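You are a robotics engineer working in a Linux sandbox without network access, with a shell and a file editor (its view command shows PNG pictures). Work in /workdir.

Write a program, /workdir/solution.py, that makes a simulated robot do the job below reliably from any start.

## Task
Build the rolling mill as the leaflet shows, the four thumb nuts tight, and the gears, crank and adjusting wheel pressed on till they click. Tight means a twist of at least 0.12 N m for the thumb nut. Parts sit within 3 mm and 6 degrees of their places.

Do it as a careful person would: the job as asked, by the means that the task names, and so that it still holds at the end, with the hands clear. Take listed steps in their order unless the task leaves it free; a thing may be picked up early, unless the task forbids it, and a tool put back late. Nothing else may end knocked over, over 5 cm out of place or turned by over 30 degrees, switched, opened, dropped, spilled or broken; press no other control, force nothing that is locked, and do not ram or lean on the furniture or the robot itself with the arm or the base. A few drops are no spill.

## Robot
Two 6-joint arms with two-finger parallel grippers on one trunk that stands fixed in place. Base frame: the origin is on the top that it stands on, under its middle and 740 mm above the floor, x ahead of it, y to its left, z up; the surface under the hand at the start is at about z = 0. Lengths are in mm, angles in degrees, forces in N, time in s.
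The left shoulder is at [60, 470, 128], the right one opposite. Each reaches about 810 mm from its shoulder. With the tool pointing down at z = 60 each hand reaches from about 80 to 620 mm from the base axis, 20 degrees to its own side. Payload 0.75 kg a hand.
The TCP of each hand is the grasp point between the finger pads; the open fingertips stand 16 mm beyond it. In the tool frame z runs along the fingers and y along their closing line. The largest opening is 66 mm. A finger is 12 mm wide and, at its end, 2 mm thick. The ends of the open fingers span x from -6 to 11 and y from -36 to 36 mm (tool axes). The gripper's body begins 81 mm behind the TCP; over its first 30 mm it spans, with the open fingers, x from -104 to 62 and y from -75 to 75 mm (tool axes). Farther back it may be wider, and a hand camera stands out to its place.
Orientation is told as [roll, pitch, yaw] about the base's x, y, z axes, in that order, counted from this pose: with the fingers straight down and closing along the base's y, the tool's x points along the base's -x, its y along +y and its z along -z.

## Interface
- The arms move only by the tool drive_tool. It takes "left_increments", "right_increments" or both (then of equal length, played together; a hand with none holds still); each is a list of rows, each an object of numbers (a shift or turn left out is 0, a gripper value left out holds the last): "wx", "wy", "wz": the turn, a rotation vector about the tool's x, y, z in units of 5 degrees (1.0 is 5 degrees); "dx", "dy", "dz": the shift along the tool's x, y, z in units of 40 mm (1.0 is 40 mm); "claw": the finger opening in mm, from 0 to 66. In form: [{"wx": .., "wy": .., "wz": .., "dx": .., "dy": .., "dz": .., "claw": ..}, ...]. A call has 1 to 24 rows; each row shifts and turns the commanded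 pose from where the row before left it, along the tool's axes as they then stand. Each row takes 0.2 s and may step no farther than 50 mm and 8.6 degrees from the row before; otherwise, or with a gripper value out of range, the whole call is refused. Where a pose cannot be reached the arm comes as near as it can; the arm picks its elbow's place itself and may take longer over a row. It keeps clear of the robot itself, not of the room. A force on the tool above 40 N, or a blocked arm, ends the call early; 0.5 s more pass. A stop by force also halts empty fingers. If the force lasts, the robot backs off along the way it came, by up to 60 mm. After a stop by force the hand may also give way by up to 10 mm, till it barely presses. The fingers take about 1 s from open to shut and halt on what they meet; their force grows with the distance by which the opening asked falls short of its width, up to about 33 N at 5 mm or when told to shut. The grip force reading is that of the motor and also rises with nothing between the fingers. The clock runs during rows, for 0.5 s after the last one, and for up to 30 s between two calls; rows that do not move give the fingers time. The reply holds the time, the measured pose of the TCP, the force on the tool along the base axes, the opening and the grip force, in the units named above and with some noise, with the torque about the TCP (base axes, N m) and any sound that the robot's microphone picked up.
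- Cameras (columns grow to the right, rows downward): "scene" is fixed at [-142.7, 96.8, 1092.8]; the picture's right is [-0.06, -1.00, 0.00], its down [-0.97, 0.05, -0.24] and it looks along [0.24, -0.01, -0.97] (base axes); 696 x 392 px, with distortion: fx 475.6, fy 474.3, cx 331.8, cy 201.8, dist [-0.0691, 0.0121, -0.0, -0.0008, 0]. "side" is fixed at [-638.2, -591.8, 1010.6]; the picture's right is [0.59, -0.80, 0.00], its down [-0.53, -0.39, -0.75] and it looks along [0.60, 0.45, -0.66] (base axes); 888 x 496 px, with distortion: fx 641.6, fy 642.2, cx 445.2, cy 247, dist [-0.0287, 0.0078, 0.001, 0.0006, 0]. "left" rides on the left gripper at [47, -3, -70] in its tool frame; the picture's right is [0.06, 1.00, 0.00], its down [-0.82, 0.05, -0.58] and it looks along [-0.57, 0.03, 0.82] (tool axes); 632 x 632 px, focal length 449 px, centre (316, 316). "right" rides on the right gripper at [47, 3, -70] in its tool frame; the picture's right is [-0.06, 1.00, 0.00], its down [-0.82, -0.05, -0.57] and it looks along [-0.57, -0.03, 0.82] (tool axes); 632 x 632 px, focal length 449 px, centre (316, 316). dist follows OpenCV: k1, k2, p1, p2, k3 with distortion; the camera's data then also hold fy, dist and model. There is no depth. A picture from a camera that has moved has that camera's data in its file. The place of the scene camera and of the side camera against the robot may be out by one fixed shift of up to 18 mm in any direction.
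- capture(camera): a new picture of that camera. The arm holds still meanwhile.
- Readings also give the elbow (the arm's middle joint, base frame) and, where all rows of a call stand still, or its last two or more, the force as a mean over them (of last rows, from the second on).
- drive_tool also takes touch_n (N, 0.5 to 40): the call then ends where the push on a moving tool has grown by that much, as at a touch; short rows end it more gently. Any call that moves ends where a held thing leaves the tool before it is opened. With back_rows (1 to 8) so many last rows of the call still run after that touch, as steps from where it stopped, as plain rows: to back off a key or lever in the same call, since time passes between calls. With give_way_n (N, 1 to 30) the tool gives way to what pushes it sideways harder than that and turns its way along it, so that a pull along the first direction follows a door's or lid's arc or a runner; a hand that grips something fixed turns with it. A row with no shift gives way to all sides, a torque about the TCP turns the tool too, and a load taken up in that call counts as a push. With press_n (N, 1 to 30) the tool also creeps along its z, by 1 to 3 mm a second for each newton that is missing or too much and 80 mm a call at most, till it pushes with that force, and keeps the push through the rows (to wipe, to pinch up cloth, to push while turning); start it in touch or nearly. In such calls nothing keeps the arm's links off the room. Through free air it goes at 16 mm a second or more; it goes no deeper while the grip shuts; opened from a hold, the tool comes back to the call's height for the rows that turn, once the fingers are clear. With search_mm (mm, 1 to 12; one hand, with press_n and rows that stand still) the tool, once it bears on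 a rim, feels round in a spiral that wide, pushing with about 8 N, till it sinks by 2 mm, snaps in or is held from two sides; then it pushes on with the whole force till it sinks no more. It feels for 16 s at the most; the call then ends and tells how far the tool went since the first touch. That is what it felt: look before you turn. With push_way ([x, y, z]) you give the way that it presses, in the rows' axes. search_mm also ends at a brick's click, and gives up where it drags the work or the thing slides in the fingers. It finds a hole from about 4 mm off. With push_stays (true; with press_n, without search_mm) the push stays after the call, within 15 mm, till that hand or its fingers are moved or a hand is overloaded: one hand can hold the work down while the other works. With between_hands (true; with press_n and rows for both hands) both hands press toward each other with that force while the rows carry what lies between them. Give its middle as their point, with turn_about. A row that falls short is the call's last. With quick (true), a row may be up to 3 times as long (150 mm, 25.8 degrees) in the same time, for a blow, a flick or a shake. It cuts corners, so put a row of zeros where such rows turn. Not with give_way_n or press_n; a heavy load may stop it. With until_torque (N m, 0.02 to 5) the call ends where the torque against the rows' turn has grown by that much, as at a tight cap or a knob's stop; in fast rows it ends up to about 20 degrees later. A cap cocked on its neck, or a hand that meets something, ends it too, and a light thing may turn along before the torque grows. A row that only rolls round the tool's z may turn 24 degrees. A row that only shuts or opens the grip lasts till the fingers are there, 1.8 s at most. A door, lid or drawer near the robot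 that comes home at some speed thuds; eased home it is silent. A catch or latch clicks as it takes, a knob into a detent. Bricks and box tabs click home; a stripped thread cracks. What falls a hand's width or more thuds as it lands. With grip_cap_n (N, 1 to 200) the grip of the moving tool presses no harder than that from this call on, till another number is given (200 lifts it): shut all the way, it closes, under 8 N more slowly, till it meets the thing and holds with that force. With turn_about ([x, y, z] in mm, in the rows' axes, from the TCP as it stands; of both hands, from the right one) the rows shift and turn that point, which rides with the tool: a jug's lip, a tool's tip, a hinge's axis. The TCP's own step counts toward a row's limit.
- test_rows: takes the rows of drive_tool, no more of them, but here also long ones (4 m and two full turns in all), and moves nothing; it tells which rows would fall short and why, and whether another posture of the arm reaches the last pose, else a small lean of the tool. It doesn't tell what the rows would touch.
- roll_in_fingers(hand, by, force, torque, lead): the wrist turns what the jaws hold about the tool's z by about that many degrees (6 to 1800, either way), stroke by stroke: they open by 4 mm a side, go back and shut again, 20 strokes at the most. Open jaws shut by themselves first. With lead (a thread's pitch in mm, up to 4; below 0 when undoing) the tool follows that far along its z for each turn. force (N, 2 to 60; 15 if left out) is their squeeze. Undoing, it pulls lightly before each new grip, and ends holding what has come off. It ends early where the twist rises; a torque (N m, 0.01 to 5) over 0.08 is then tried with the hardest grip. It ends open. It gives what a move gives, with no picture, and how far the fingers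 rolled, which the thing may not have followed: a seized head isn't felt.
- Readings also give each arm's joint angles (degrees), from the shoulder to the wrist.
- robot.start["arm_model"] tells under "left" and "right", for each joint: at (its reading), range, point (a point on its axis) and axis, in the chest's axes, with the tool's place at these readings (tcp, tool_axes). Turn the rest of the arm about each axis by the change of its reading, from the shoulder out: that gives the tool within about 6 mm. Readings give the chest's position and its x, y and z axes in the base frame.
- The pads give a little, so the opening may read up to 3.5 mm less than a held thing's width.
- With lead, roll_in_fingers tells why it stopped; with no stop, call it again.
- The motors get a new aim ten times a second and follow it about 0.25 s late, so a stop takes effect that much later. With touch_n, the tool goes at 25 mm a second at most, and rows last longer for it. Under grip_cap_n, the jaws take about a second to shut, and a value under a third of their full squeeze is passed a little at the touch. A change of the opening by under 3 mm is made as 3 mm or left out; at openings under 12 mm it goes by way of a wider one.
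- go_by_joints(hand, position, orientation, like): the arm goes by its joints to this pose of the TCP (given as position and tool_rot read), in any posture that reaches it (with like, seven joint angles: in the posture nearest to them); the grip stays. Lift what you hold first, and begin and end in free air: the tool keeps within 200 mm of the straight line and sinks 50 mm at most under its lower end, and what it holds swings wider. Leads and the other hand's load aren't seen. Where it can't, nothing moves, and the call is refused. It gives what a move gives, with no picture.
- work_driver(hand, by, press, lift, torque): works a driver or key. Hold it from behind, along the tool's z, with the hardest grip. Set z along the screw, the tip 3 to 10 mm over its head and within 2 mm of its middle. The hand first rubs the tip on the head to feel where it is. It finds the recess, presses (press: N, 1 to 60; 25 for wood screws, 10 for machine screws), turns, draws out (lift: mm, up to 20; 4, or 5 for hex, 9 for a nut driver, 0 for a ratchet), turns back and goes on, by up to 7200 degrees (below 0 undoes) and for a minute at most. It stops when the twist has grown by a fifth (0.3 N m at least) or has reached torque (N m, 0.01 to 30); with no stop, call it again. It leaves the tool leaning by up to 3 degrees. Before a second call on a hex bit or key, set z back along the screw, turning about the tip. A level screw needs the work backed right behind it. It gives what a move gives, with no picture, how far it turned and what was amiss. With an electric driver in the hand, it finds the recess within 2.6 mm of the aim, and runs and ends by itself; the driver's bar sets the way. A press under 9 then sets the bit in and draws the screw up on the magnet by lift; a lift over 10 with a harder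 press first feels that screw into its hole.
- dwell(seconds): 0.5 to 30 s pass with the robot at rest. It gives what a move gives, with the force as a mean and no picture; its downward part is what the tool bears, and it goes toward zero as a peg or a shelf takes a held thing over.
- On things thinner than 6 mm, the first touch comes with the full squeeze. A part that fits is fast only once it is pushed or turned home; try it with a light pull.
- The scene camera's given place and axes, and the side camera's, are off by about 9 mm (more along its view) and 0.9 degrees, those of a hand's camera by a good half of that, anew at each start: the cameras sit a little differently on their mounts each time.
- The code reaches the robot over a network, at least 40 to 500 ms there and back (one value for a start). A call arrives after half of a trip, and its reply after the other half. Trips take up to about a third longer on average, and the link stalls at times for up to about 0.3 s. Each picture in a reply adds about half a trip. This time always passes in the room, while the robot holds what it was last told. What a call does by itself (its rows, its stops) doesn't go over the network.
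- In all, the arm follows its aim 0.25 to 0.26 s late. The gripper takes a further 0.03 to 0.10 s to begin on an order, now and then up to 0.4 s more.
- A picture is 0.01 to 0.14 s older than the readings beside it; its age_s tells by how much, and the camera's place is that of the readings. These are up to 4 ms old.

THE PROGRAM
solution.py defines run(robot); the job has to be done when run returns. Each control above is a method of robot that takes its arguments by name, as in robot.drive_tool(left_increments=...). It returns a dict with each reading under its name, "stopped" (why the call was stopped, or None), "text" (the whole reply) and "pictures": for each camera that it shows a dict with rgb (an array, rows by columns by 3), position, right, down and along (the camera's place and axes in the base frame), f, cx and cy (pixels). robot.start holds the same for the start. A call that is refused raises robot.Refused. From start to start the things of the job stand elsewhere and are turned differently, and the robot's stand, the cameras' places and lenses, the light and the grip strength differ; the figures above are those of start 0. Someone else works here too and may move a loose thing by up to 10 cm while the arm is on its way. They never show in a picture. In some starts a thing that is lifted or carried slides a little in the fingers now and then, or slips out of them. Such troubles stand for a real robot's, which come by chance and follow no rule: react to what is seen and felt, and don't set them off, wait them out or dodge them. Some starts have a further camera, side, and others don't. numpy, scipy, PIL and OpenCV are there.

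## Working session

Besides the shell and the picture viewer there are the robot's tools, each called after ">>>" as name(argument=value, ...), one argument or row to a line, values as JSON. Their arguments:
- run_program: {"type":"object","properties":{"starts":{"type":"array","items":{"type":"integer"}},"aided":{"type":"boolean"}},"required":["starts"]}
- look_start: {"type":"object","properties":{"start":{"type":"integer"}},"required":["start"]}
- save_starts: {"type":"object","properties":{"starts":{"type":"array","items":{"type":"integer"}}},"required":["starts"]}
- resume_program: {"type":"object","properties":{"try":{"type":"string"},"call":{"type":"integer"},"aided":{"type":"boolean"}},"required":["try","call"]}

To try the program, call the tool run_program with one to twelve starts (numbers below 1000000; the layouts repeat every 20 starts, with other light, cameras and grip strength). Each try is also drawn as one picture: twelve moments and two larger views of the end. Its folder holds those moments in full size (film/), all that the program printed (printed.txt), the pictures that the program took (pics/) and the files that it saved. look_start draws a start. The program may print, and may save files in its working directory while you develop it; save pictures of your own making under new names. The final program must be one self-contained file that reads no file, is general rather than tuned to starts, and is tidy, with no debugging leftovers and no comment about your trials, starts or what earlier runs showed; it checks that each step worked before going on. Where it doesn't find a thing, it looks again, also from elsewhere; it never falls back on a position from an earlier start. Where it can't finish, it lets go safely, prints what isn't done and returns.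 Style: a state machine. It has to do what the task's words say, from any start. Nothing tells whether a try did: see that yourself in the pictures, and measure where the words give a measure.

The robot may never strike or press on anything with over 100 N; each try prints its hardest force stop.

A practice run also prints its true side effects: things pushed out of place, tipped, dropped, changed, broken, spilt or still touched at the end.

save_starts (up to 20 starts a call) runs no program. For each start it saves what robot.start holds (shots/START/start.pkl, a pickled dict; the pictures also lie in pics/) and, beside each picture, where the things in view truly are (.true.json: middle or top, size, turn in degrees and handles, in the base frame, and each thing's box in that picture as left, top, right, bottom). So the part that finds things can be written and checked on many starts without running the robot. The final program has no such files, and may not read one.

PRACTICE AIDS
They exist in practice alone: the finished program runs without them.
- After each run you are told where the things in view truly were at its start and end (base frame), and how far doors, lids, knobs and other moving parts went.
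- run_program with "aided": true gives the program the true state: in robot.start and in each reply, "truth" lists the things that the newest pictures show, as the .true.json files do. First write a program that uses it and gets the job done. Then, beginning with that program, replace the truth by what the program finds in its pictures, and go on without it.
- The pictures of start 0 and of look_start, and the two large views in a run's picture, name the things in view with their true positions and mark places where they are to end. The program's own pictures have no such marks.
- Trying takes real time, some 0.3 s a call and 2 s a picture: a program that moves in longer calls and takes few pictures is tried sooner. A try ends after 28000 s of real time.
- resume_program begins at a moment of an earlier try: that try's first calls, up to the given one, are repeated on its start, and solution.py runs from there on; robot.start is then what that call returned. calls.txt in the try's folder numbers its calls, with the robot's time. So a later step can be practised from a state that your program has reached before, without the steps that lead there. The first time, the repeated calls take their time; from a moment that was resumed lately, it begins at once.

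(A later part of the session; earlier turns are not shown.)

```bash
cd /workdir; cat src/00_head* src/10_geometry* src/50_belief* src/55_joints* src/70_bench*
```

```text
"""Builds the rolling mill of the leaflet with two soft-jointed arms.

Every thing is found by fitting its edges in the hand cameras' pictures.  One Kalman filter holds
the things' poses together with the errors of the arms and cameras, so each part is aimed at its
place as the hand that holds it sees both.  A state machine takes the leaflet's steps in order and
checks each before the next.  Lengths are in mm, angles in degrees, forces in N.
"""

import contextlib
import dataclasses
import functools
import itertools

import cv2
import numpy as np
from scipy.spatial.transform import Rotation


# ---------------------------------------------------------------- geometry

X, Y, Z = np.eye(3)


def unit(v):
    return v / np.maximum(np.linalg.norm(v, axis=-1, keepdims=True), 1e-9)


def turn(axis, degrees):
    """A 4 x 4 turn about an axis through the origin."""
    pose = np.eye(4)
    pose[:3, :3] = cv2.Rodrigues(np.asarray(axis, float) * np.radians(degrees))[0]
    return pose


def shift(x=0.0, y=0.0, z=0.0):
    pose = np.eye(4)
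    pose[:3, 3] = x, y, z
    return pose


def inverse(pose):
    back = np.eye(4)
    back[:3, :3] = pose[:3, :3].T
    back[:3, 3] = -pose[:3, :3].T @ pose[:3, 3]
    return back


def apply(pose, points):
    return points @ pose[:3, :3].T + pose[:3, 3]


def from_twist(twist):
    """The pose for six numbers: a shift in mm and a rotation vector in degrees."""
    return shift(*twist[:3]) @ turn(twist[3:], 1.0)


def to_twist(pose):
    return np.r_[pose[:3, 3], Rotation.from_matrix(pose[:3, :3]).as_rotvec(degrees=True)]


def apart(a, b):
    """Distance and angle between two poses."""
    twist = to_twist(inverse(a) @ b)
    return np.linalg.norm(twist[:3]), np.linalg.norm(twist[3:])


def between(a, b, share):
    return a @ from_twist(share * to_twist(inverse(a) @ b))


def heading(pose):
    return np.degrees(np.arctan2(pose[1, 0], pose[0, 0]))


def wrapped(degrees, period=360.0):
    return (degrees + period / 2) % period - period / 2


def spread(*sigmas):
    return np.diag(np.square(np.array(sigmas, float)))


def carried(pose):
    """Takes a small twist in the axes of `pose` to the same motion in its parent's axes."""
    rot = pose[:3, :3]
    return np.block([[rot, np.radians(np.cross(pose[:3, 3], rot.T).T)], [np.zeros((3, 3)), rot]])


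def raised(pose, height):
    return shift(z=height) @ pose


# ---------------------------------------------------------------- what is believed

PICTURE_DOUBT = spread(0.15, 0.15, 0.25, 0.05, 0.05, 0.05)


class Belief:
    """A Kalman filter over a tree of poses: joints, tools, cameras, the frame and its parts."""

    def __init__(self):
        self.nodes = []
        self.doubt = np.zeros((0, 0))

    def enlist(self, node):
        self.nodes.append(node)
        self.doubt = np.pad(self.doubt, (0, 6))
        return slice(len(self.doubt) - 6, len(self.doubt))

    def rates(self, node):
        """How the state's errors move a node, as a twist in the base frame."""
        rates = np.zeros((6, len(self.doubt)))
        while node is not None:
            rates[:, node.slot] = node.own_rates()
            node = node.parent
        return rates

    def relation(self, camera, node):
        """The rates of a node's pose as a camera sees it, and the doubt of that pose and of a picture of it."""
        rates = carried(inverse(node.pose)) @ (self.rates(node) - self.rates(camera))
        lens = carried(inverse(node.pose) @ camera.pose)
        return rates, rates @ self.doubt @ rates.T, lens @ PICTURE_DOUBT @ lens.T

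    def learn(self, camera, node, fit):
        """Takes in what a fit tells about a node and the camera that saw it."""
        rates, known, noise = self.relation(camera, node)
        surprise = fit.pull - fit.information @ to_twist(inverse(fit.pose) @ node.pose)
        gain = self.doubt @ rates.T @ np.linalg.inv(np.eye(6) + fit.information @ (known + noise))
        change = gain @ surprise
        self.doubt = self.doubt - gain @ fit.information @ rates @ self.doubt
        self.doubt = (self.doubt + self.doubt.T) / 2
        for each in self.nodes:
            each.nudge(change[each.slot])


class Node:
    """A pose that is known only roughly, relative to a parent (None for the base frame)."""

    def __init__(self, belief, parent, local, doubt):
        self.belief = belief
        self.slot = belief.enlist(self)
        self.attach(parent, local, doubt)

    def attach(self, parent, local, doubt):
        self.parent, self.local = parent, local
        self.fade(0.0, doubt)

    def fade(self, kept, doubt):
        """Keeps only a share of what is known about this node, and adds a doubt."""
        self.belief.doubt[self.slot] *= kept
        self.belief.doubt[:, self.slot] *= kept
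        self.belief.doubt[self.slot, self.slot] += doubt

    @property
    def pose(self):
        return self.local if self.parent is None else self.parent.pose @ self.local

    def own_rates(self):
        return carried(self.pose)

    def nudge(self, twist):
        self.local = self.local @ from_twist(twist)


class Thing(Node):
    """The frame or one of its parts."""

    def __init__(self, belief, kind):
        super().__init__(belief, None, np.eye(4), np.zeros((6, 6)))
        self.kind = kind
        self.built_in = False


# ---------------------------------------------------------------- the arms' kinematics
# A posture is the six angles waist, shoulder, elbow, forearm roll, wrist pitch and wrist roll.

UPPER_ARM = np.array([59.55, 0, 300.0])
FOREARM, HAND_LENGTH = 300.0, 199.7
JOINT_RANGE = np.array([[-175, -104, 2, -175, -105, -175], [175, 70, 178, 175, 126, 175]])
STIFFNESS = np.array([0.75, 2.4, 2.4, 0.2, 0.65, 0.2])  # N m a degree
DOWNWARD = turn(Y, 180)


class Joints(Node):
    """An arm's joints: their readings, and the offsets by which the true angles differ from them."""

    def __init__(self, belief, sign):
        super().__init__(belief, None, np.zeros(6), spread(*[2.5] * 6))
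        self.sign = sign
        self.shoulder = np.array([60, -470 * sign, 128.0])
        self.axes = [sign * Z, Y, Y, sign * X, Y, sign * X]
        self.read = np.zeros(6)

    def chain(self, angles):
        """The pose of each joint's link, and last the tool's."""
        links = [shift(*self.shoulder), np.eye(4), shift(*UPPER_ARM) @ turn(Y, -90), shift(FOREARM), np.eye(4), np.eye(4)]
        poses = [np.eye(4)]
        for link, axis, angle in zip(links, self.axes, angles):
            poses.append(poses[-1] @ link @ turn(axis, angle))
        return poses[1:] + [poses[-1] @ shift(HAND_LENGTH) @ turn(Y, 90)]

    def place(self, angles):
        return self.chain(angles)[-1]

    def solve(self, pose, wrist_up):
        """The angles that put the tool at a pose, with the wrist bent down or up; None beyond reach."""
        wrist = apply(pose, -HAND_LENGTH * Z) - self.shoulder
        out, span, upper = np.hypot(*wrist[:2]), np.linalg.norm(wrist), np.linalg.norm(UPPER_ARM)
        cosine = (upper ** 2 + span ** 2 - FOREARM ** 2) / (2 * upper * span)
        if abs(cosine) > 1:
            return None
        lean = np.arctan2(out, wrist[2]) - np.arccos(cosine)
        waist, shoulder, slope = np.degrees([
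            np.arctan2(wrist[1], wrist[0]), lean - np.arctan2(UPPER_ARM[0], UPPER_ARM[2]),
            np.arctan2(upper * np.cos(lean) - wrist[2], out - upper * np.sin(lean))])
        rest = turn(Y, -slope) @ turn(Z, -waist) @ pose @ turn(Y, -90)
        bend = -1 if wrist_up else 1
        roll, pitch, spin = np.degrees([
            np.arctan2(bend * rest[1, 0], -bend * rest[2, 0]), bend * np.arccos(np.clip(rest[0, 0], -1, 1)),
            np.arctan2(bend * rest[0, 1], bend * rest[0, 2])])
        return np.array([self.sign * waist, shoulder, slope - shoulder + 90, self.sign * roll, pitch, self.sign * spin])

    def nearest(self, pose, like):
        """Of the angles that put the tool at a pose, those nearest to `like`; None beyond reach."""
        both = [self.solve(pose, wrist_up) for wrist_up in (False, True)]
        return None if both[0] is None else min(both, key=lambda angles: np.abs(angles - like).sum())

    def screws(self, angles):
        """The twist in the base frame that one degree of each joint gives the tool."""
        return np.column_stack([carried(link) @ np.r_[0, 0, 0, axis] for link, axis in zip(self.chain(angles), self.axes)])

    def yielding(self, angles, force, behind=0.0):
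        """By how much the joints give way to a force that acts so far behind the TCP."""
        point = apply(self.place(angles), -behind * Z)
        return np.r_[np.degrees(force), np.cross(point, force)] @ self.screws(angles) / 1000 / STIFFNESS

    @property
    def pose(self):
        return self.place(self.read + self.local)

    def own_rates(self):
        return self.screws(self.read + self.local)

    def nudge(self, twist):
        self.local = self.local + twist


# ---------------------------------------------------------------- the bench: looking and getting about

RESTING_DOUBT = spread(4, 4, 0.4, 0.15, 0.15, 6)
STRAY_DOUBT = spread(4, 4, 3, 1.5, 1.5, 6)
PUSHED_DOUBT = spread(7, 7, 0, 0, 0, 7)
MARGIN = 14.0
ELBOW_ROOM = 552.0
DETOURS = (0, 35), (0, 80), (0, 140), (50, 20), (60, 90), (130, 60), (130, 140)
WORK_AREA = (-100, -440), (440, 440)
LOOKOUTS = [np.array([x, y, 10.0]) for x in (90, 260) for y in (-330, -150, 150, 330)]
STOCK = {BEARING: 2, SPACER: 2, PRESSURE: 2, YOKE: 1, CRANK: 1, NUT: 4, WHEEL: 1, GEAR: 2, GROOVED: 1, PLAIN: 1}
TRAYS = {"left": (BEARING, SPACER, PRESSURE, YOKE), "right": (CRANK, NUT, WHEEL, GEAR, GROOVED, PLAIN)}
USUAL_HEADINGS = range(-114, -65, 6)


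def fixtures():
    """The robot's mast and arm bases, and the room that is left to the leaflet behind the work."""
    mast, bases, leaflet = Shape(), Shape(), Shape()
    mast.rods += [(2, np.array([5.0, 0, 0]), 55, 55), (2, np.array([0.0, 0, 55]), 70, 42)]
    mast.rods += [(2, np.array([-0.25 * (z - 125), 0, z]), 50, 34) for z in range(125, 500, 50)]
    for y in (-470, 470):
        bases.rods += [(2, np.array([60.0, y, 0]), 25, 100), (2, np.array([60.0, y, 25]), 140, 60)]
    for z in range(0, 250, 25):
        leaflet.solid((330 + 0.42 * z, -230, z), (480, 300, z + 25))
    return mast, bases, leaflet


def viewpoint(target, distance, bearing, tilt=0.0):
    """The tool's pose from which the camera sees `target` just beyond the fingertips, looking toward `bearing`."""
    sight = apply(LENS, distance * unit(np.array([0, -0.2, 1])))
    return shift(*target) @ turn(Z, bearing) @ turn(Y, -tilt) @ DOWNWARD @ shift(*-sight)


class Bench:
    """The things on the bench, and the two hands that look at them and move among them."""

    def __init__(self, robot):
        self.belief = Belief()
        self.hands = {side: Hand(robot, side, self.belief) for side in ("left", "right")}
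        self.fixtures = fixtures()
        self.frame, self.frame_moved = None, False
        self.things, self.last_lost = [], None

    def view(self, hand, shot=None):
        return hand.view(*(shot or hand.photo()))

    def stage(self, view, hand, but=None):
        """Tells a view where its camera is now believed to be, and what stands in the way."""
        view.pose = hand.camera.pose
        view.standing = [(thing.kind.shape, thing.pose) for thing in self.things if thing is not but]

    def sight(self, view, hand, thing, stray=None):
        """Finds a thing near where it is expected and learns from it; None if the view doesn't show that place.

        With the doubt `stray`, it is also sought where it may have got to by a push or a slip.
        """
        self.stage(view, hand, thing)
        _, known, noise = self.belief.relation(hand.camera, thing)
        doubt = known + noise + spread(0.3, 0.3, 0.3, 0.1, 0.1, 0.1)
        fit = view.locate(thing.kind.shape, thing.pose, doubt)
        if fit.seen < 100:
            return None
        if stray is not None:
            other = view.locate(thing.kind.shape, thing.pose, doubt + stray)
            if other.seen > 100 and other.score > max(fit.score + 2.6 / np.sqrt(other.seen), thing.kind.least - 0.1):
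                thing.fade(1.0, stray)
                fit = other
        found = bool(fit.score > thing.kind.least - (0.25 if thing is hand.held else 0.12))
        if found:
            self.belief.learn(hand.camera, thing, fit)
        return found

    def sight_mill(self, view, hand):
        """Learns from the frame and from what is built into it."""
        found = [self.sight(view, hand, self.frame, 0.3 * PUSHED_DOUBT)]
        found += [self.sight(view, hand, thing) for thing in self.things if thing.built_in]
        self.frame_moved = found.count(False) > found.count(True)
        if self.frame_moved:
            raise Setback("the mill is not where it was")

    def inspect(self, hand, thing, stray):
        """Whether a thing on the mill is found, from where the hand is or else from another side."""
        target = thing.pose[:3, 3]
        for swing in (None, 0, 50, -50):
            shot = hand.photo() if swing is None else self.look_from(hand, target, 210, self.bearing(hand, target) + swing, 10)
            if shot is not None:
                view = self.view(hand, shot)
                self.sight(view, hand, self.frame)
                if self.sight(view, hand, thing, stray):
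                    return True
        return False

    def discover(self, view, hand, kinds, level, headings, doubt):
        """Admits the parts that a view shows and that are still missing, each as the kind that fits it best."""
        self.stage(view, hand)
        found = []
        for kind in filter(self.missing, kinds):
            angles = [angle for angle in headings if angle < min(headings) + max(kind.period, 1)]
            for pose in view.search(kind, *WORK_AREA, level, angles, 3 + 2 * STOCK[kind]):
                rates = carried(inverse(pose)) @ self.belief.rates(hand.camera)
                fit = view.locate(kind.shape, pose, doubt + rates @ self.belief.doubt @ rates.T)
                if fit.seen > 120 and view.bears_out(kind, fit):
                    found.append((kind, fit))
        taken = [(thing.kind.shape, thing.pose) for thing in self.things]
        for kind, fit in sorted(found, key=lambda entry: -entry[1].score * entry[1].seen ** 0.1):
            core = apply(fit.pose, kind.shape.core)
            if all(shape.distance(apply(inverse(pose), core)).min() > 0 for shape, pose in taken):
                taken.append((kind.shape, fit.pose))
                if self.missing(kind):
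                    self.things.append(Thing(self.belief, kind))
                    self.place(hand, self.things[-1], fit, level, doubt)

    def place(self, hand, thing, fit, level, doubt):
        """Takes a thing to rest on a level, where a fit has it."""
        pose = shift(*fit.pose[:2, 3], level + thing.kind.rest) @ turn(Z, heading(fit.pose))
        thing.attach(None, pose, doubt + spread(30, 30, 0, 0, 0, 0))
        self.belief.learn(hand.camera, thing, fit)

    def forget(self, thing):
        if thing in self.things:
            self.things.remove(thing)
            self.last_lost = np.r_[thing.pose[:2, 3], 10]

    def loose(self, kind):
        return [thing for thing in self.things if thing.kind is kind and not thing.built_in]

    def missing(self, kind):
        return STOCK[kind] - sum(thing.kind is kind for thing in self.things)

    def clearances(self, hand, postures, hull, but=None):
        """For each posture, how far a hull stays from each obstacle."""
        chains = [hand.joints.chain(posture + hand.joints.local) for posture in postures]
        points, radii = np.array([apply(chain[-1], hull[:, :3]) for chain in chains]), hull[:, 3]
        columns = [[ELBOW_ROOM - chain[2][1, 3] for chain in chains], np.min(points[..., 2] - radii, axis=1) - TRAY_FLOOR]
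        obstacles = [(shape, np.eye(4)) for shape in self.fixtures]
        obstacles += [(thing.kind.shape, thing.pose) for thing in self.things if thing not in (hand.held, but)]
        for shape, pose in obstacles:
            columns.append(np.min(shape.distance(apply(inverse(pose), points)) - radii, axis=1))
        return np.column_stack(columns)

    def crowding(self, hand, pose, hull=None, but=None):
        """How badly a pose falls short of keeping clear of everything; infinite if it can't be reached."""
        posture = hand.posture(pose)
        if posture is None:
            return np.inf
        gaps = self.clearances(hand, [posture], hand.hull() if hull is None else hull, but)
        return np.sum(np.maximum(MARGIN - gaps, 0) ** 2)

    def roomiest(self, hand, poses):
        """The first of some poses that keeps clear, else the least crowded."""
        return min(poses, key=lambda pose: self.crowding(hand, pose))

    def route(self, hand, goal):
        """Postures from here to a pose, along the shortest of many detours that keeps clear."""
        first, last, hull = hand.wanted, hand.posture(goal), hand.hull()
        if last is None:
            raise Setback(f"a pose is out of the {hand.side} arm's reach")
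        needed = np.minimum(self.clearances(hand, [first, last], hull).min(axis=0) - 1, MARGIN)
        stops = [first]
        for share, (ahead, up) in itertools.product((0, 0.15, 0.35, 0.6, 0.85, 1), DETOURS):
            posture = first + share * (last - first)
            stops.append(hand.posture(shift(ahead, 0, up) @ hand.pose_at(posture), posture))
        stops = [posture for posture in stops if posture is not None] + [last]
        poses, end = [hand.pose_at(posture) for posture in stops], len(stops) - 1

        @functools.cache
        def leg(a, b):
            gap, angle = apart(poses[a], poses[b])
            count = int(max(gap / 24, angle / 7, np.abs(stops[b] - stops[a]).max() / 7)) + 1
            path = list(np.linspace(stops[a], stops[b], count + 1)[1:])
            return np.maximum(needed - self.clearances(hand, path, hull).min(axis=0), 0).sum(), path

        ways = [list(zip((0, *via), (*via, end))) for count in range(3) for via in itertools.combinations(range(1, end), count)]
        ways.sort(key=lambda way: sum(np.linalg.norm((poses[a] - poses[b])[:3, 3]) + 10 for a, b in way))
        way = next((way for way in ways if all(leg(a, b)[0] == 0 for a, b in way)), None)
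        way = way or min(ways, key=lambda way: sum(leg(a, b)[0] for a, b in way))
        return [posture for a, b in way for posture in leg(a, b)[1]]

    def travel(self, hand, goal, claw=None):
        if hand.adrift:
            hand.resume()
        path = self.route(hand, goal)
        hand.steer(path, claw)
        if min(abs(posture[4]) for posture in path) < 30:
            hand.settle()

    def bearing(self, hand, target):
        return np.degrees(np.arctan2(*(target - hand.joints.shoulder)[1::-1]))

    def park(self, hand):
        self.travel(hand, shift(310, -400 * hand.joints.sign, 230) @ DOWNWARD)

    def look_from(self, hand, target, distance, bearing, tilt=0.0):
        """A picture of a place from a given side; None where the hand can't go."""
        pose = viewpoint(target, distance, bearing, tilt)
        if self.crowding(hand, pose) > 0:
            return None
        self.travel(hand, pose)
        return hand.photo()

    def find_frame(self, view, hand):
        """Finds the frame in a view of an arm whose errors are still unknown."""
        self.stage(view, hand, self.frame)
        fits = []
        for pose in view.search(PLINTH, (30, -140), (330, 170), 0, range(-180, 0, 6), 6):
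            rates = carried(inverse(pose)) @ self.belief.rates(hand.camera)
            doubt = RESTING_DOUBT + rates @ self.belief.doubt @ rates.T
            rough = view.fit(PLINTH.shape, pose, doubt, blurs=(10, 8, 6, 5, 4, 3, 2, 2))
            fits.append(view.fit(FRAME.shape, pose, doubt, rough.pose, blurs=(6, 5, 4, 3, 2, 1.5, 1, 1, 0.8)))
        best = max(fits, key=lambda fit: fit.score, default=None)
        if best is None or best.score < 0.5 or best.seen < 600:
            return False
        if self.frame is None:
            self.frame, self.frame_moved = Thing(self.belief, FRAME), True
            self.things.append(self.frame)
        if self.frame_moved:
            self.place(hand, self.frame, best, 0, spread(0, 0, 0.3, 0.1, 0.1, 20))
        else:
            self.belief.learn(hand.camera, self.frame, best)
        self.frame_moved = False
        return True

    def calibrate(self, hand):
        """Looks at the frame from several sides, which tells its place and the arm's errors."""
        target, sightings = np.array([165.0, 25, 50]), 0
        for distance, swing, tilt in ((310, 0, 0), (280, 0, 25), (250, -35, -10), (250, 35, -10), (230, -75, 0),
                                      (230, 75, 0), (200, 0, 12)):
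            shot = self.look_from(hand, target, distance, self.bearing(hand, target) + swing, tilt)
            if shot is None:
                continue
            if not hand.mounted and hand.held is None:
                hand.find_mount(shot[0])
            view = self.view(hand, shot)
            if (sightings and self.sight(view, hand, self.frame)) or self.find_frame(view, hand):
                target, sightings = apply(self.frame.pose, 65 * Z), sightings + 1
        if sightings < 3:
            raise Setback(f"the {hand.side} camera does not find the frame")

    def take_stock(self, hand):
        """Looks over a hand's tray till its parts are all found."""
        side = -hand.joints.sign
        for x, bearing in ((100, 0), (190, 0), (200, -35 * side), (90, -60 * side)):
            shot = self.look_from(hand, np.array([x, 235 * side, 15]), 270, bearing, -22)
            if shot is None:
                continue
            view = self.view(hand, shot)
            for thing in self.things:
                self.sight(view, hand, thing)
            self.discover(view, hand, TRAYS[hand.side], TRAY_FLOOR, USUAL_HEADINGS, RESTING_DOUBT)
            if not any(map(self.missing, TRAYS[hand.side])):
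                break

    def lookouts(self):
        """Places to look for missing parts, beginning where the last one went missing."""
        if self.last_lost is None:
            return LOOKOUTS
        return sorted(LOOKOUTS + [self.last_lost], key=lambda spot: np.linalg.norm(spot - self.last_lost))

    def look_for_strays(self, hand, spot, attempt):
        """Looks for missing parts round a spot, however they are turned, from a side that changes with each attempt."""
        swings = np.roll([0, 40, -40, 80, -80], 1 - max(attempt, 1))
        for swing, distance in itertools.product(swings, (270, 330)):
            shot = self.look_from(hand, spot, distance, self.bearing(hand, spot) + swing, -22)
            if shot is not None:
                view = self.view(hand, shot)
                for thing in self.things:
                    self.sight(view, hand, thing)
                self.discover(view, hand, STOCK, TRAY_FLOOR / 2, range(-180, 180, 6), STRAY_DOUBT)
                return
```

```bash
cd /workdir; cat src/30_parts* dev/hooks.py dev/x_skip.py dev/x_run.py dev/mock.py
```

```text
# ---------------------------------------------------------------- the mill's parts
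# Upright parts have their origin under their middle, rollers in the middle of the barrel.
# The frame's x runs along the rollers to the drive side; its nameplate faces -y.

POSTS = list(itertools.product((-40, 40), (-22, 22)))
POST_TOP = 145.2
YOKE_TOP = 136.0
NUT_SEAT = 137.0
TRAY_FLOOR = 6.0
HUB_WIDTH, GEAR_FACE = 21.1, 8.0


def frame_shape(posts):
    shape = Shape(2.0)
    shape.box((-61.8, -54.8, 0), (61.8, 54.8, 10), rounding=1.3)
    shape.box((-51.3, -33.1, 6), (51.3, 33.1, 50), rounding=3.4, foot=0)
    shape.loop([(x, -33.2, z) for x, z in ((-35.2, 17.8), (35.2, 17.8), (35.2, 43.3), (-35.2, 43.3))])
    for x, y in itertools.product((-48, 48), (-44, 44)):
        shape.loop([(x + 6.26 * np.sin(a), y + 6.26 * np.cos(a), 17) for a in np.arange(6) * np.pi / 3])
        shape.rod(2, (x, y, 10), 7, 5.6, rims=(0, 0), weight=0)
    for x, y in posts:
        shape.rod(2, (x, y, 50), 82, 4, rims=(0, 0))
        shape.rod(2, (x, y, 132), POST_TOP - 132.7, 4, rims=(0, 0), weight=0.5)
        shape.ring(2, (x, y, POST_TOP), 3, weight=1.5)
    return shape


def block_shape(height, notch_below, notch_above):
    shape = Shape()
    half, end, notch = 8.9, 29.85, 7.4
    shape.solid((-9, -notch - 1, notch * notch_below), (9, notch + 1, height - notch * notch_above))
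    for side in (-1, 1):
        shape.solid((-9, min(side * notch, side * 30), 0), (9, max(side * notch, side * 30), height))
        shape.ring(2, (0, side * 22, height - 1), 4.4, bright=-1, weight=1.5)
        for y in (-end, end):
            shape.line((side * half, y, 0), (side * half, y, height))
    for z, notched, arc, weight in ((0, notch_below, (0, 180), 0.6), (height, notch_above, (180, 360), 1.0)):
        for first, last in ((-end, -notch), (notch, end)) if notched else ((-end, end),):
            shape.loop([(-half, first, z), (half, first, z), (half, last, z), (-half, last, z)], weight=weight)
        for x in (-half, half) if notched else ():
            shape.ring(0, (x, 0, z), notch, arc)
    return shape


def roller_shape(tip):
    shape = Shape()
    shape.rod(0, (-29.5, 0, 0), 59, 15.9)
    shape.rod(0, (-52, 0, 0), 22.5, 7, rims=(1, 0))
    shape.rod(0, (29.5, 0, 0), 21.5, 7, rims=(0, 1))
    shape.rod(0, (51, 0, 0), tip - 51, 5, rims=(0, 1))
    return shape


def groove_shape():
    shape = Shape()
    for x in (1.1, 7.1, 13.5, 16, 21.2, 24.5):
        shape.ring(0, (x, 0, 0), 15.9, (15, 165))
    return shape


def yoke_shape():
    shape = Shape()
    quarter = [(48.9, 29.9), (31.1, 29.9), (31.1, 14.9)]
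    half = quarter + [(-x, y) for x, y in reversed(quarter)]
    corners = half + [(-x, -y) for x, y in half]
    shape.loop([(x, y, 0) for x, y in corners], weight=0.6)
    shape.loop([(x, y, 11.7) for x, y in corners])
    for x, y in corners:
        shape.line((x, y, 0), (x, y, 11.7))
    for x, y in POSTS:
        shape.ring(2, (x, y, 10.8), 4.4, bright=-1, weight=1.5)
    shape.solid((-32, -15, 0), (32, 15, 11.7))
    shape.solid((-49, -30, 0), (-31, 30, 11.7))
    shape.solid((31, -30, 0), (49, 30, 11.7))
    shape.rod(2, (0, 0, 11.7), 8.3, 10.3, rims=(0.5, 1))
    shape.rod(2, (0, 0, 20), 11.3, 4, rims=(0, 0))
    shape.ring(2, (0, 0, 32), 3.3)
    return shape


def nut_shape():
    shape = Shape(1.0)
    shape.rod(2, (0, 0, 0), 12.8, 10.45, rims=(0.5, 0))
    shape.ring(2, (0, 0, 14), 9.45)
    shape.ring(2, (0, 0, 12.7), 4.3, bright=-1, weight=2)
    return shape


def add_hub(shape, foot, chamfer, bright):
    shape.rod(2, (0, 0, foot), 13.5 - foot, HUB_WIDTH / 2, rims=(0.5, 0.7))
    shape.ring(2, (0, 0, 14), 10, weight=0.7)
    shape.ring(2, (0, 0, 14), 5.2 + chamfer, weight=0.7)
    shape.ring(2, (0, 0, 14 - chamfer), 5.2, bright=bright, weight=1.2)


def gear_shape():
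    shape = Shape(1.0)
    shape.rod(2, (0, 0, 0), GEAR_FACE, 16.6, rims=(0, 0), weight=0)
    shape.ring(2, (0, 0, GEAR_FACE), 15.6, weight=0.6)
    add_hub(shape, GEAR_FACE, 0.5, -1)
    return shape


def crank_shape():
    shape = Shape(1.2)
    add_hub(shape, 0, 1.2, 0)
    shape.box((7, -6.9, 0), (54.7, 6.9, 6.6), rounding=1.0)
    shape.rod(2, (46.8, 0, 9), 40, 7.8, rims=(0, 0))
    shape.ring(2, (46.8, 0, 53.7), 5.5, weight=0.5)
    return shape


def wheel_shape():
    shape = Shape(1.2)
    shape.rod(2, (0, 0, 0), 13, 10, rims=(0, 0), weight=0)
    shape.rod(2, (0, 0, 13), 10, 21.85, rims=(0.7, 1))
    shape.ring(2, (0, 0, 25.3), 20, weight=0.4)
    for angle in range(0, 360, 18):
        tick = apply(turn(Z, angle), np.array([(14, -0.45, 25.5), (18.3, -0.45, 25.5), (18.3, 0.45, 25.5), (14, 0.45, 25.5)]))
        shape.line(*tick[:2], bright=1)
        shape.line(*tick[2:], bright=1)
    return shape


@dataclasses.dataclass(eq=False)
class Kind:
    """A sort of part: its looks, the turn after which they repeat, its weight, how high its origin rests, and
    the score that a fit of it needs."""
    name: str
    shape: Shape
    colour: str
    period: float
    weight: float = 0.0
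    rest: float = 0.0
    least: float = 0.55


GROOVES = groove_shape()
PLINTH = Kind("frame", frame_shape([]), "green", 360)
FRAME = Kind("frame", frame_shape(POSTS), "green", 360)
BEARING = Kind("bottom bearing", block_shape(20, False, True), "copper", 180, 1.4)
SPACER = Kind("spacer bearing", block_shape(33, True, True), "brass", 180, 2.2)
PRESSURE = Kind("pressure block", block_shape(21, True, False), "grey", 180, 1.4)
PLAIN = Kind("plain roller", roller_shape(81.5), "grey", 360, 4.2, rest=16, least=0.45)
GROOVED = Kind("grooved roller", roller_shape(64.7), "grey", 360, 4.0, rest=16, least=0.45)
YOKE = Kind("yoke", yoke_shape(), "green", 180, 3.0)
NUT = Kind("thumb nut", nut_shape(), "brass", 0, 0.3)
GEAR = Kind("gear", gear_shape(), "grey", 0, 0.5)
CRANK = Kind("crank", crank_shape(), "red", 360, 0.6)
WHEEL = Kind("adjusting wheel", wheel_shape(), "black", 18, 0.4, least=0.5)

COLOURS = {
    # bounds on the hue, the saturation, and the brightness against the picture's median
    "green": ((95, 180), (0.09, 9), (0, 9)),
    "red": ((-35, 35), (0.12, 9), (0, 9)),
    "copper": ((20, 62), (0.12, 9), (0, 9)),
    "brass": ((54, 100), (0.15, 9), (0, 9)),
    "grey": ((-181, 181), (0, 0.2), (0.3, 9)),
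    "black": ((-181, 181), (0, 0.3), (0, 1.2)),
}
# ======== dev hooks
import time, pickle, traceback, os
np.set_printoptions(precision=2,suppress=True,linewidth=200)
LOG=open('log.txt','w'); T0=time.time(); DBG=dict(n=0,view=None,truth=None,calls=0,items=[],shots=[])
def log(*a):
    print('[%4d %4.0f]'%(DBG['calls'],time.time()-T0),*a,file=LOG,flush=True)
class Spy:
    def __init__(s,r): s._r=r; s.start=r.start; s.Refused=r.Refused; DBG['truth']=r.start.get('truth')
    def __getattr__(s,n):
        f=getattr(s._r,n)
        def g(**k):
            DBG['calls']+=1
            r=f(**k)
            if r.get('truth'): DBG['truth']=r['truth']
            extra=[l for l in r['text'].splitlines() if not l.startswith(('t:','left_','right_','chest','left joints','right joints','truth'))]
            if extra and n!='capture': log('  <%s>'%n,' | '.join(extra)[:400])
            DBG['last']=r
            return r
        return g
def flush_view():
    v=DBG['view']
    if v is None: return
    im=cv2.resize((255*(v.rgb/255.)**.7).astype(np.uint8),None,fx=1.5,fy=1.5,interpolation=cv2.INTER_CUBIC)
    for c in cv2.findContours(v.blind,cv2.RETR_LIST,cv2.CHAIN_APPROX_SIMPLE)[0]: cv2.polylines(im,[(c*1.5).astype(np.int32)],True,(0,80,255),1)
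    for px,t in DBG['items']:
        for u,k in zip(px,t):
            q=(u+.5)*1.5-.5; cv2.circle(im,(int(q[0]*8),int(q[1]*8)),5,(0,255,0) if k>.5 else (255,0,255),-1,cv2.LINE_8,3)
    cv2.imwrite('v%04d.jpg'%v.call,im[::-1,::-1,::-1],[1,88]); DBG['items']=[]; DBG['view']=None
def mark(v,shape,pose):
    P,A,rows=v.visible(shape,pose)
    if len(P):
        px,n,_,_=v.linearise(pose,P,A); DBG['items'].append((px,v.match(px,n,shape.table[rows,13],.8)[1]))
def wrap(cls,name):
    def deco(fn):
        old=getattr(cls,name); setattr(cls,name,lambda *a,**k: fn(old,*a,**k)); return fn
    return deco
@wrap(Hand,'view')
def _(old,self,*a):
    flush_view(); v=old(self,*a); v.call=DBG['calls']; DBG['view']=v; return v
@wrap(View,'locate')
def _(old,self,shape,prior,doubt):
    f=old(self,shape,prior,doubt); DBG.setdefault('fits',[]).append((f,prior)); return f
@wrap(Bench,'sight')
def _(old,self,view,hand,thing,*a,**k):
    DBG['fits']=[]; r=old(self,view,hand,thing,*a,**k); fs=DBG['fits']; (f,prior),more=fs[0],''
    if len(fs)>1:
        more='alt %.2f'%fs[1][0].score
        if fs[1][0].seen>100 and fs[1][0].score>max(f.score+2.6/np.sqrt(fs[1][0].seen),thing.kind.least-.1): more='STRAYED (narrow %.2f)'%f.score; f=fs[1][0]
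    if r is not None: mark(view,thing.kind.shape,f.pose); log('   sight',hand.side[0],thing.kind.name,r,'%.2f %4.0f'%(f.score,f.seen),to_twist(inverse(prior)@f.pose),more)
    return r
@wrap(Bench,'place')
def _(old,self,hand,t,fit,*a,**k):
    mark(DBG['view'],t.kind.shape,fit.pose); old(self,hand,t,fit,*a,**k)
    log('   admit',t.kind.name,'%.2f %4.0f'%(fit.score,fit.seen),t.pose[:3,3],'%.1f'%heading(t.pose))
@wrap(Hand,'roll')
def _(old,self,claw,*a,**k):
    r=old(self,claw,*a,**k); m=DBG['m']
    log('   roll claw',claw,'-> %.0f'%self.rolled,'T %.2f'%self.twist,'w',self.width,'F',self.felt,'off',m.off_nut(),'nut %.1f'%m.off_seat()[2],'t',DBG['last']['t']); return r
@wrap(Hand,'nudge')
def _(old,self,*a,**k):
    old(self,*a,**k); log('   nudge',DBG['m'].off_nut())
@wrap(Hand,'bear')
def _(old,self,f,*a):
    old(self,f,*a); m=DBG['m']; log('   bear %.0f'%np.linalg.norm(f),'F',self.felt,m.off_seat() if m.seat is not None else '')
@wrap(Hand,'creep')
def _(old,self,goals,*a,**k):
    r=old(self,goals,*a,**k)
    if goals:
        w=np.eye(4) if self.held is None else self.held.local
        log('   creep',self.side[0],len(goals),'off',to_twist(inverse(goals[-1]@w)@self.tool.pose@w).round(1))
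    return r
@wrap(Bench,'travel')
def _(old,self,hand,goal,*a,**k):
    r=old(self,hand,goal,*a,**k); log('   travel',hand.side[0],goal[:3,3],'off',to_twist(inverse(goal)@hand.tool.pose),'q',hand.joints.read.round(0)); return r
def dev_run(robot,main):
    try: main(Spy(robot))
    except Exception:
        log(traceback.format_exc()); print(traceback.format_exc()[-900:])
    finally: flush_view(); print('real %.0f s, %d calls'%(time.time()-T0,DBG['calls']))
@wrap(Hand,'drive')
def _(old,self,*a,**k):
    try: return old(self,*a,**k)
    finally:
        r=DBG['last']; ARM.append((DBG['calls'],self.side,DBG.get('state'),self.held.kind.name if self.held else None,self.wanted+self.lead+self.slack-self.sag(self.wanted),self.joints.read,np.sign(self.slack),self.wanted,r.get(self.side+'_wrist_force'),r.get(self.side+'_wrist_torque'),self.lead))
        if DBG.get('feeding'): log('     feed lag',to_twist(inverse(self.pose_at(self.wanted)@self.held.local)@self.tool.pose@self.held.local).round(1) if self.held else '','dq',(self.wanted-self.joints.read).round(1),'F',r.get(self.side+'_wrist_force'))
ARM=[]
@wrap(Hand,'feed')
def _(old,self,goal,*a,**k):
    DBG['feeding']=1
    try: r=old(self,goal,*a,**k)
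    finally: DBG['feeding']=0
    return r
@wrap(Hand,'grip')
def _(old,self,w):
    old(self,w); log('   grip',w,'->',self.width,DBG['last'].get(self.side+'_gripper_force'))
import io, sys, types, base64, zlib
def _shared():
    d={n:v for n,v in globals().items() if isinstance(v,(Kind,type))}
    return d
def save_state(m,name):
    ids={id(v):n for n,v in _shared().items() if isinstance(v,Kind)}
    objs=[]; index={}
    class P(pickle.Pickler):
        def persistent_id(s,o):
            if id(o) in ids: return ('g',ids[id(o)])
            if isinstance(o,Spy): return ('robot',)
            if isinstance(o,(Assembly,Bench,Belief,Node,Hand,Step)):
                if id(o) not in index: index[id(o)]=len(objs); objs.append(o)
                return ('o',index[id(o)],type(o).__name__)
    blobs=[]; index[id(m)]=0; objs.append(m)
    while len(blobs)<len(objs):
        f=io.BytesIO(); P(f).dump({k:v for k,v in vars(objs[len(blobs)]).items() if k not in('fixtures',)}); blobs.append(f.getvalue())
    open('s%04d_%s.bin'%(DBG['calls'],name),'wb').write(zlib.compress(pickle.dumps((name,blobs))))
def load_state(robot,data):
    name,blobs=pickle.loads(zlib.decompress(base64.b64decode(data))); fresh=Assembly(robot); objs={0:fresh}
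    class U(pickle.Unpickler):
        def persistent_load(s,p):
            if p[0]=='g': return globals()[p[1]]
            if p[0]=='robot': return robot
            if p[1] not in objs: c=globals()[p[2]]; objs[p[1]]=c.__new__(c)
            return objs[p[1]]
    like={Assembly:dict(vars(fresh),surveyed=True),Bench:dict(vars(fresh.bench)),Hand:dict(vars(fresh.bench.hands['left']),adrift=False,mounted=True),Thing:dict(vars(Thing(Belief(),NUT)))}
    for i,b in enumerate(blobs):
        d=U(io.BytesIO(b)).load(); vars(objs[i]).update({**like.get(type(objs[i]),{}),**d})
    new=leaflet(); rest=[s for s in fresh.steps if s.manner=='rest']; n=len(fresh.steps)-len(rest)
    fresh.steps=[handover(s.side) for s in rest]+new[len(new)-n:]
    return fresh,getattr(fresh,name)
STATES='survey search choose reach grasp carry align insert shift_grip press screw stroke regrip tighten release check finish recover put_down give_up'.split()
def _state(name):
    old=getattr(Assembly,name)
    def f(m):
        DBG['state']=name; extra=''
        if name in('choose','carry','align','insert','screw','press','recover','search'): save_state(m,name)
        if m.part is not None and m.part.parent is m.hand.tool: extra='inhand %s'%to_twist(m.part.local@m.grip)
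        if m.part is not None and m.seat is not None and name in('insert','screw','press','release','choose'): extra+=' off seat %s'%m.off_seat()
        if name not in('stroke','regrip'): log('==',name,m.step.kind.name if m.steps else '',extra)
        try: return old(m)
        except Exception as e:
            log('SETBACK',name,m.step.kind.name if m.steps else '',repr(e))
            if DBG.get('halt') and DBG['halt'](m): print('halted',name,e); return None
            raise
    f.__name__=name; setattr(Assembly,name,f)
for _n in STATES: _state(_n)
def machine(robot,prepare=None):
    if 'STATE' in globals(): m,st=load_state(robot,STATE); DBG['calls']=STATE_CALL
    else: m=Assembly(robot); st=m.survey
    DBG['m']=m
    if prepare: st=prepare(m) or st
    try: m.run(st)
    finally: pickle.dump(ARM,open('arm.pkl','wb'))
def run(robot):
    def prep(m):
        m.steps=m.steps[:1]+[s for s in m.steps[1:] if s.kind is not NUT]
        m.seat=m.step.seat@turn(Z,heading(m.seat))
        DBG['halt']=lambda m: m.setbacks>=2
    dev_run(robot,lambda r: machine(r,prep))
def run(robot): dev_run(robot,machine)
"""dry run on a kinematic mock: reach, clearance and code errors on all layouts"""
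import glob,json,sys,time
exec(''.join(open(f).read()+'\n\n' for f in sorted(glob.glob('/workdir/src/*.py'))))
np.set_printoptions(precision=1,suppress=True,linewidth=200)
import pickle
DBG={'last':{'t':0,'left_wrist_force':0,'right_wrist_force':0}}
def log(*a): pass
NAMES={k.name:k for k in STOCK}
def layout(n):
    seen={}
    for f in sorted(glob.glob(f'/workdir/shots/{n}/pics/*.true.json')):
        for t in json.load(open(f))['things']: seen[(t['name'],tuple(t['centre']))]=t
    out=[]; gears=[]
    for t in seen.values():
        x,y,_=t['centre']
        if t['name']=='mill frame': out.append((FRAME,shift(x,y,0)@turn(Z,t['yaw'])))
        else:
            k=NAMES[t['name']]; yaw=t['yaw']
            if k in(PLAIN,GROOVED): yaw=(yaw%90)-180 if (yaw%90)>45 else (yaw%90)-90; T=shift(x,y,22)@turn(Z,yaw)@shift(-15 if k is PLAIN else -6)
            else: T=shift(x,y,6)@turn(Z,yaw)
            out.append((k,T))
            if k is GEAR: gears.append(T)
    g=max(gears,key=lambda T:T[1,3]); ref=inverse(shift(154.1,-167.4,6)@turn(Z,-96.5))
    out+=[(CRANK,g@ref@shift(91.1,-174.5,6)@turn(Z,-96.5)),(WHEEL,g@ref@shift(134.5,-304.3,6))]
    return out
class Robot:
    Refused=type('Refused',(Exception,),{})
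    def __init__(s,n): s.start=pickle.load(open(f'/workdir/shots/{n}/start.pkl','rb')); s.n=0
    def reply(s,text=''):
        s.n+=1; r={'stopped':None,'text':text+'heard: click'}
        for side,h in s.m.bench.hands.items():
            q=h.wanted; T=h.joints.place(q)
            r[side+'_joint angles']=np.insert(q,2,0); r[side+'_position']=T[:3,3]; r[side+'_tool_rot']=Rotation.from_matrix((T@DOWNWARD)[:3,:3]).as_euler('xyz',degrees=True)
            r[side+'_wrist_force']=r[side+'_wrist_torque']=[0,0,0]; r[side+'_grip_width']=s.w.get(side,66)
        return r
    w={}
    def drive_tool(s,**k):
        for side in('left','right'):
            for row in k.get(side+'_increments',[]):
                if 'claw' in row: s.w[side]=row['claw'] or HOLDS[s.m.part.kind].width
        return s.reply()
    def dwell(s,**k): return s.reply()
    def go_by_joints(s,**k): return s.reply()
    def roll_in_fingers(s,**k): return s.reply('the twist rose tight')
Bench.view=lambda s,h,shot=None:None
Hand.photo=lambda s:(None,None)
Bench.sight=lambda s,*a,**k:True
old_route=Bench.route
def route(s,hand,goal):
    p=old_route(s,hand,goal); c=s.clearances(hand,p,hand.hull()); e=s.clearances(hand,[hand.wanted,p[-1]],hand.hull()).min(0)
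    short=np.minimum(e-1,MARGIN)-c.min(0)
    if c.min()<7: NOTES.append('route %s %s col%d gap %.0f (ends %.0f)'%(M.state,M.step.kind.name[:6] if M.steps else '',c.min(0).argmin(),c.min(),e[c.min(0).argmin()]))
    return p
Bench.route=route
if __name__=='__main__':
  verbose='-v' in sys.argv
  for n in [int(a) for a in sys.argv[1:] if a!='-v'] or range(20):
    r=Robot(n); M=r.m=Assembly(r); b=M.bench; NOTES=[]; t0=time.time(); M.state='park'
    for k,T in layout(n): b.things.append(Thing(b.belief,k)); b.things[-1].local=T
    b.frame=[t for t in b.things if t.kind is FRAME][0]
    for h in b.hands.values(): b.park(h)
    M.hand=b.hands['left']; st=M.choose; minq3=180
    while st:
        M.state=st.__name__; h=M.hand; minq3=min(minq3,h.wanted[2])
        if M.state in('grasp','release','screw'):
            c=b.clearances(h,[h.wanted],h.hull(HOLDS[M.part.kind].width+(14 if M.state=='grasp' else 10))[:len(BODY)+24],M.part)[0]
            c[1]+=6
            if verbose: print(' ',M.state,M.step.kind.name,h.side,'q',h.wanted.round(0),'gap %.1f col %d'%(c.min(),c.argmin()),'body %.0f'%b.clearances(h,[h.wanted],BODY)[0].min())
            elif c.min()<(-2.5 if M.state=='release' else 2) or c[2:5].min()<7: NOTES.append('%s %s gap %.1f col%d'%(M.state,M.step.kind.name[:6],c.min(),c.argmin()))
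        if M.state=='grasp' and M.part.kind in(GEAR,CRANK,WHEEL): NOTES.append('%s%.0f'%(M.part.kind.name[0],np.degrees(np.arccos(-M.grip[2,2]))))
        if M.state=='insert' and M.step.manner=='press' and M.part.kind is not WHEEL: NOTES.append('q45 %.0f %.0f'%tuple(h.wanted[3:5]))
        if M.state=='stroke':
            sw=tuple(map(int,M.sweep(h)))
            if sw!=(-160,160) or h.rolled>-100: NOTES.append('sweep %s from %.0f'%(sw,h.rolled))
            M.part.local=M.seat; M.fast=True; st=M.release
        try: st=st()
        except Setback as e: NOTES.append('SETBACK %s %s %s'%(M.state,M.step.kind.name,e)); break
    print(n,b.frame.pose[:2,3],'%.0f'%heading(b.frame.pose),'calls',r.n,'q3 %.0f'%minq3,'%.0fs'%(time.time()-t0),NOTES,flush=True)
```

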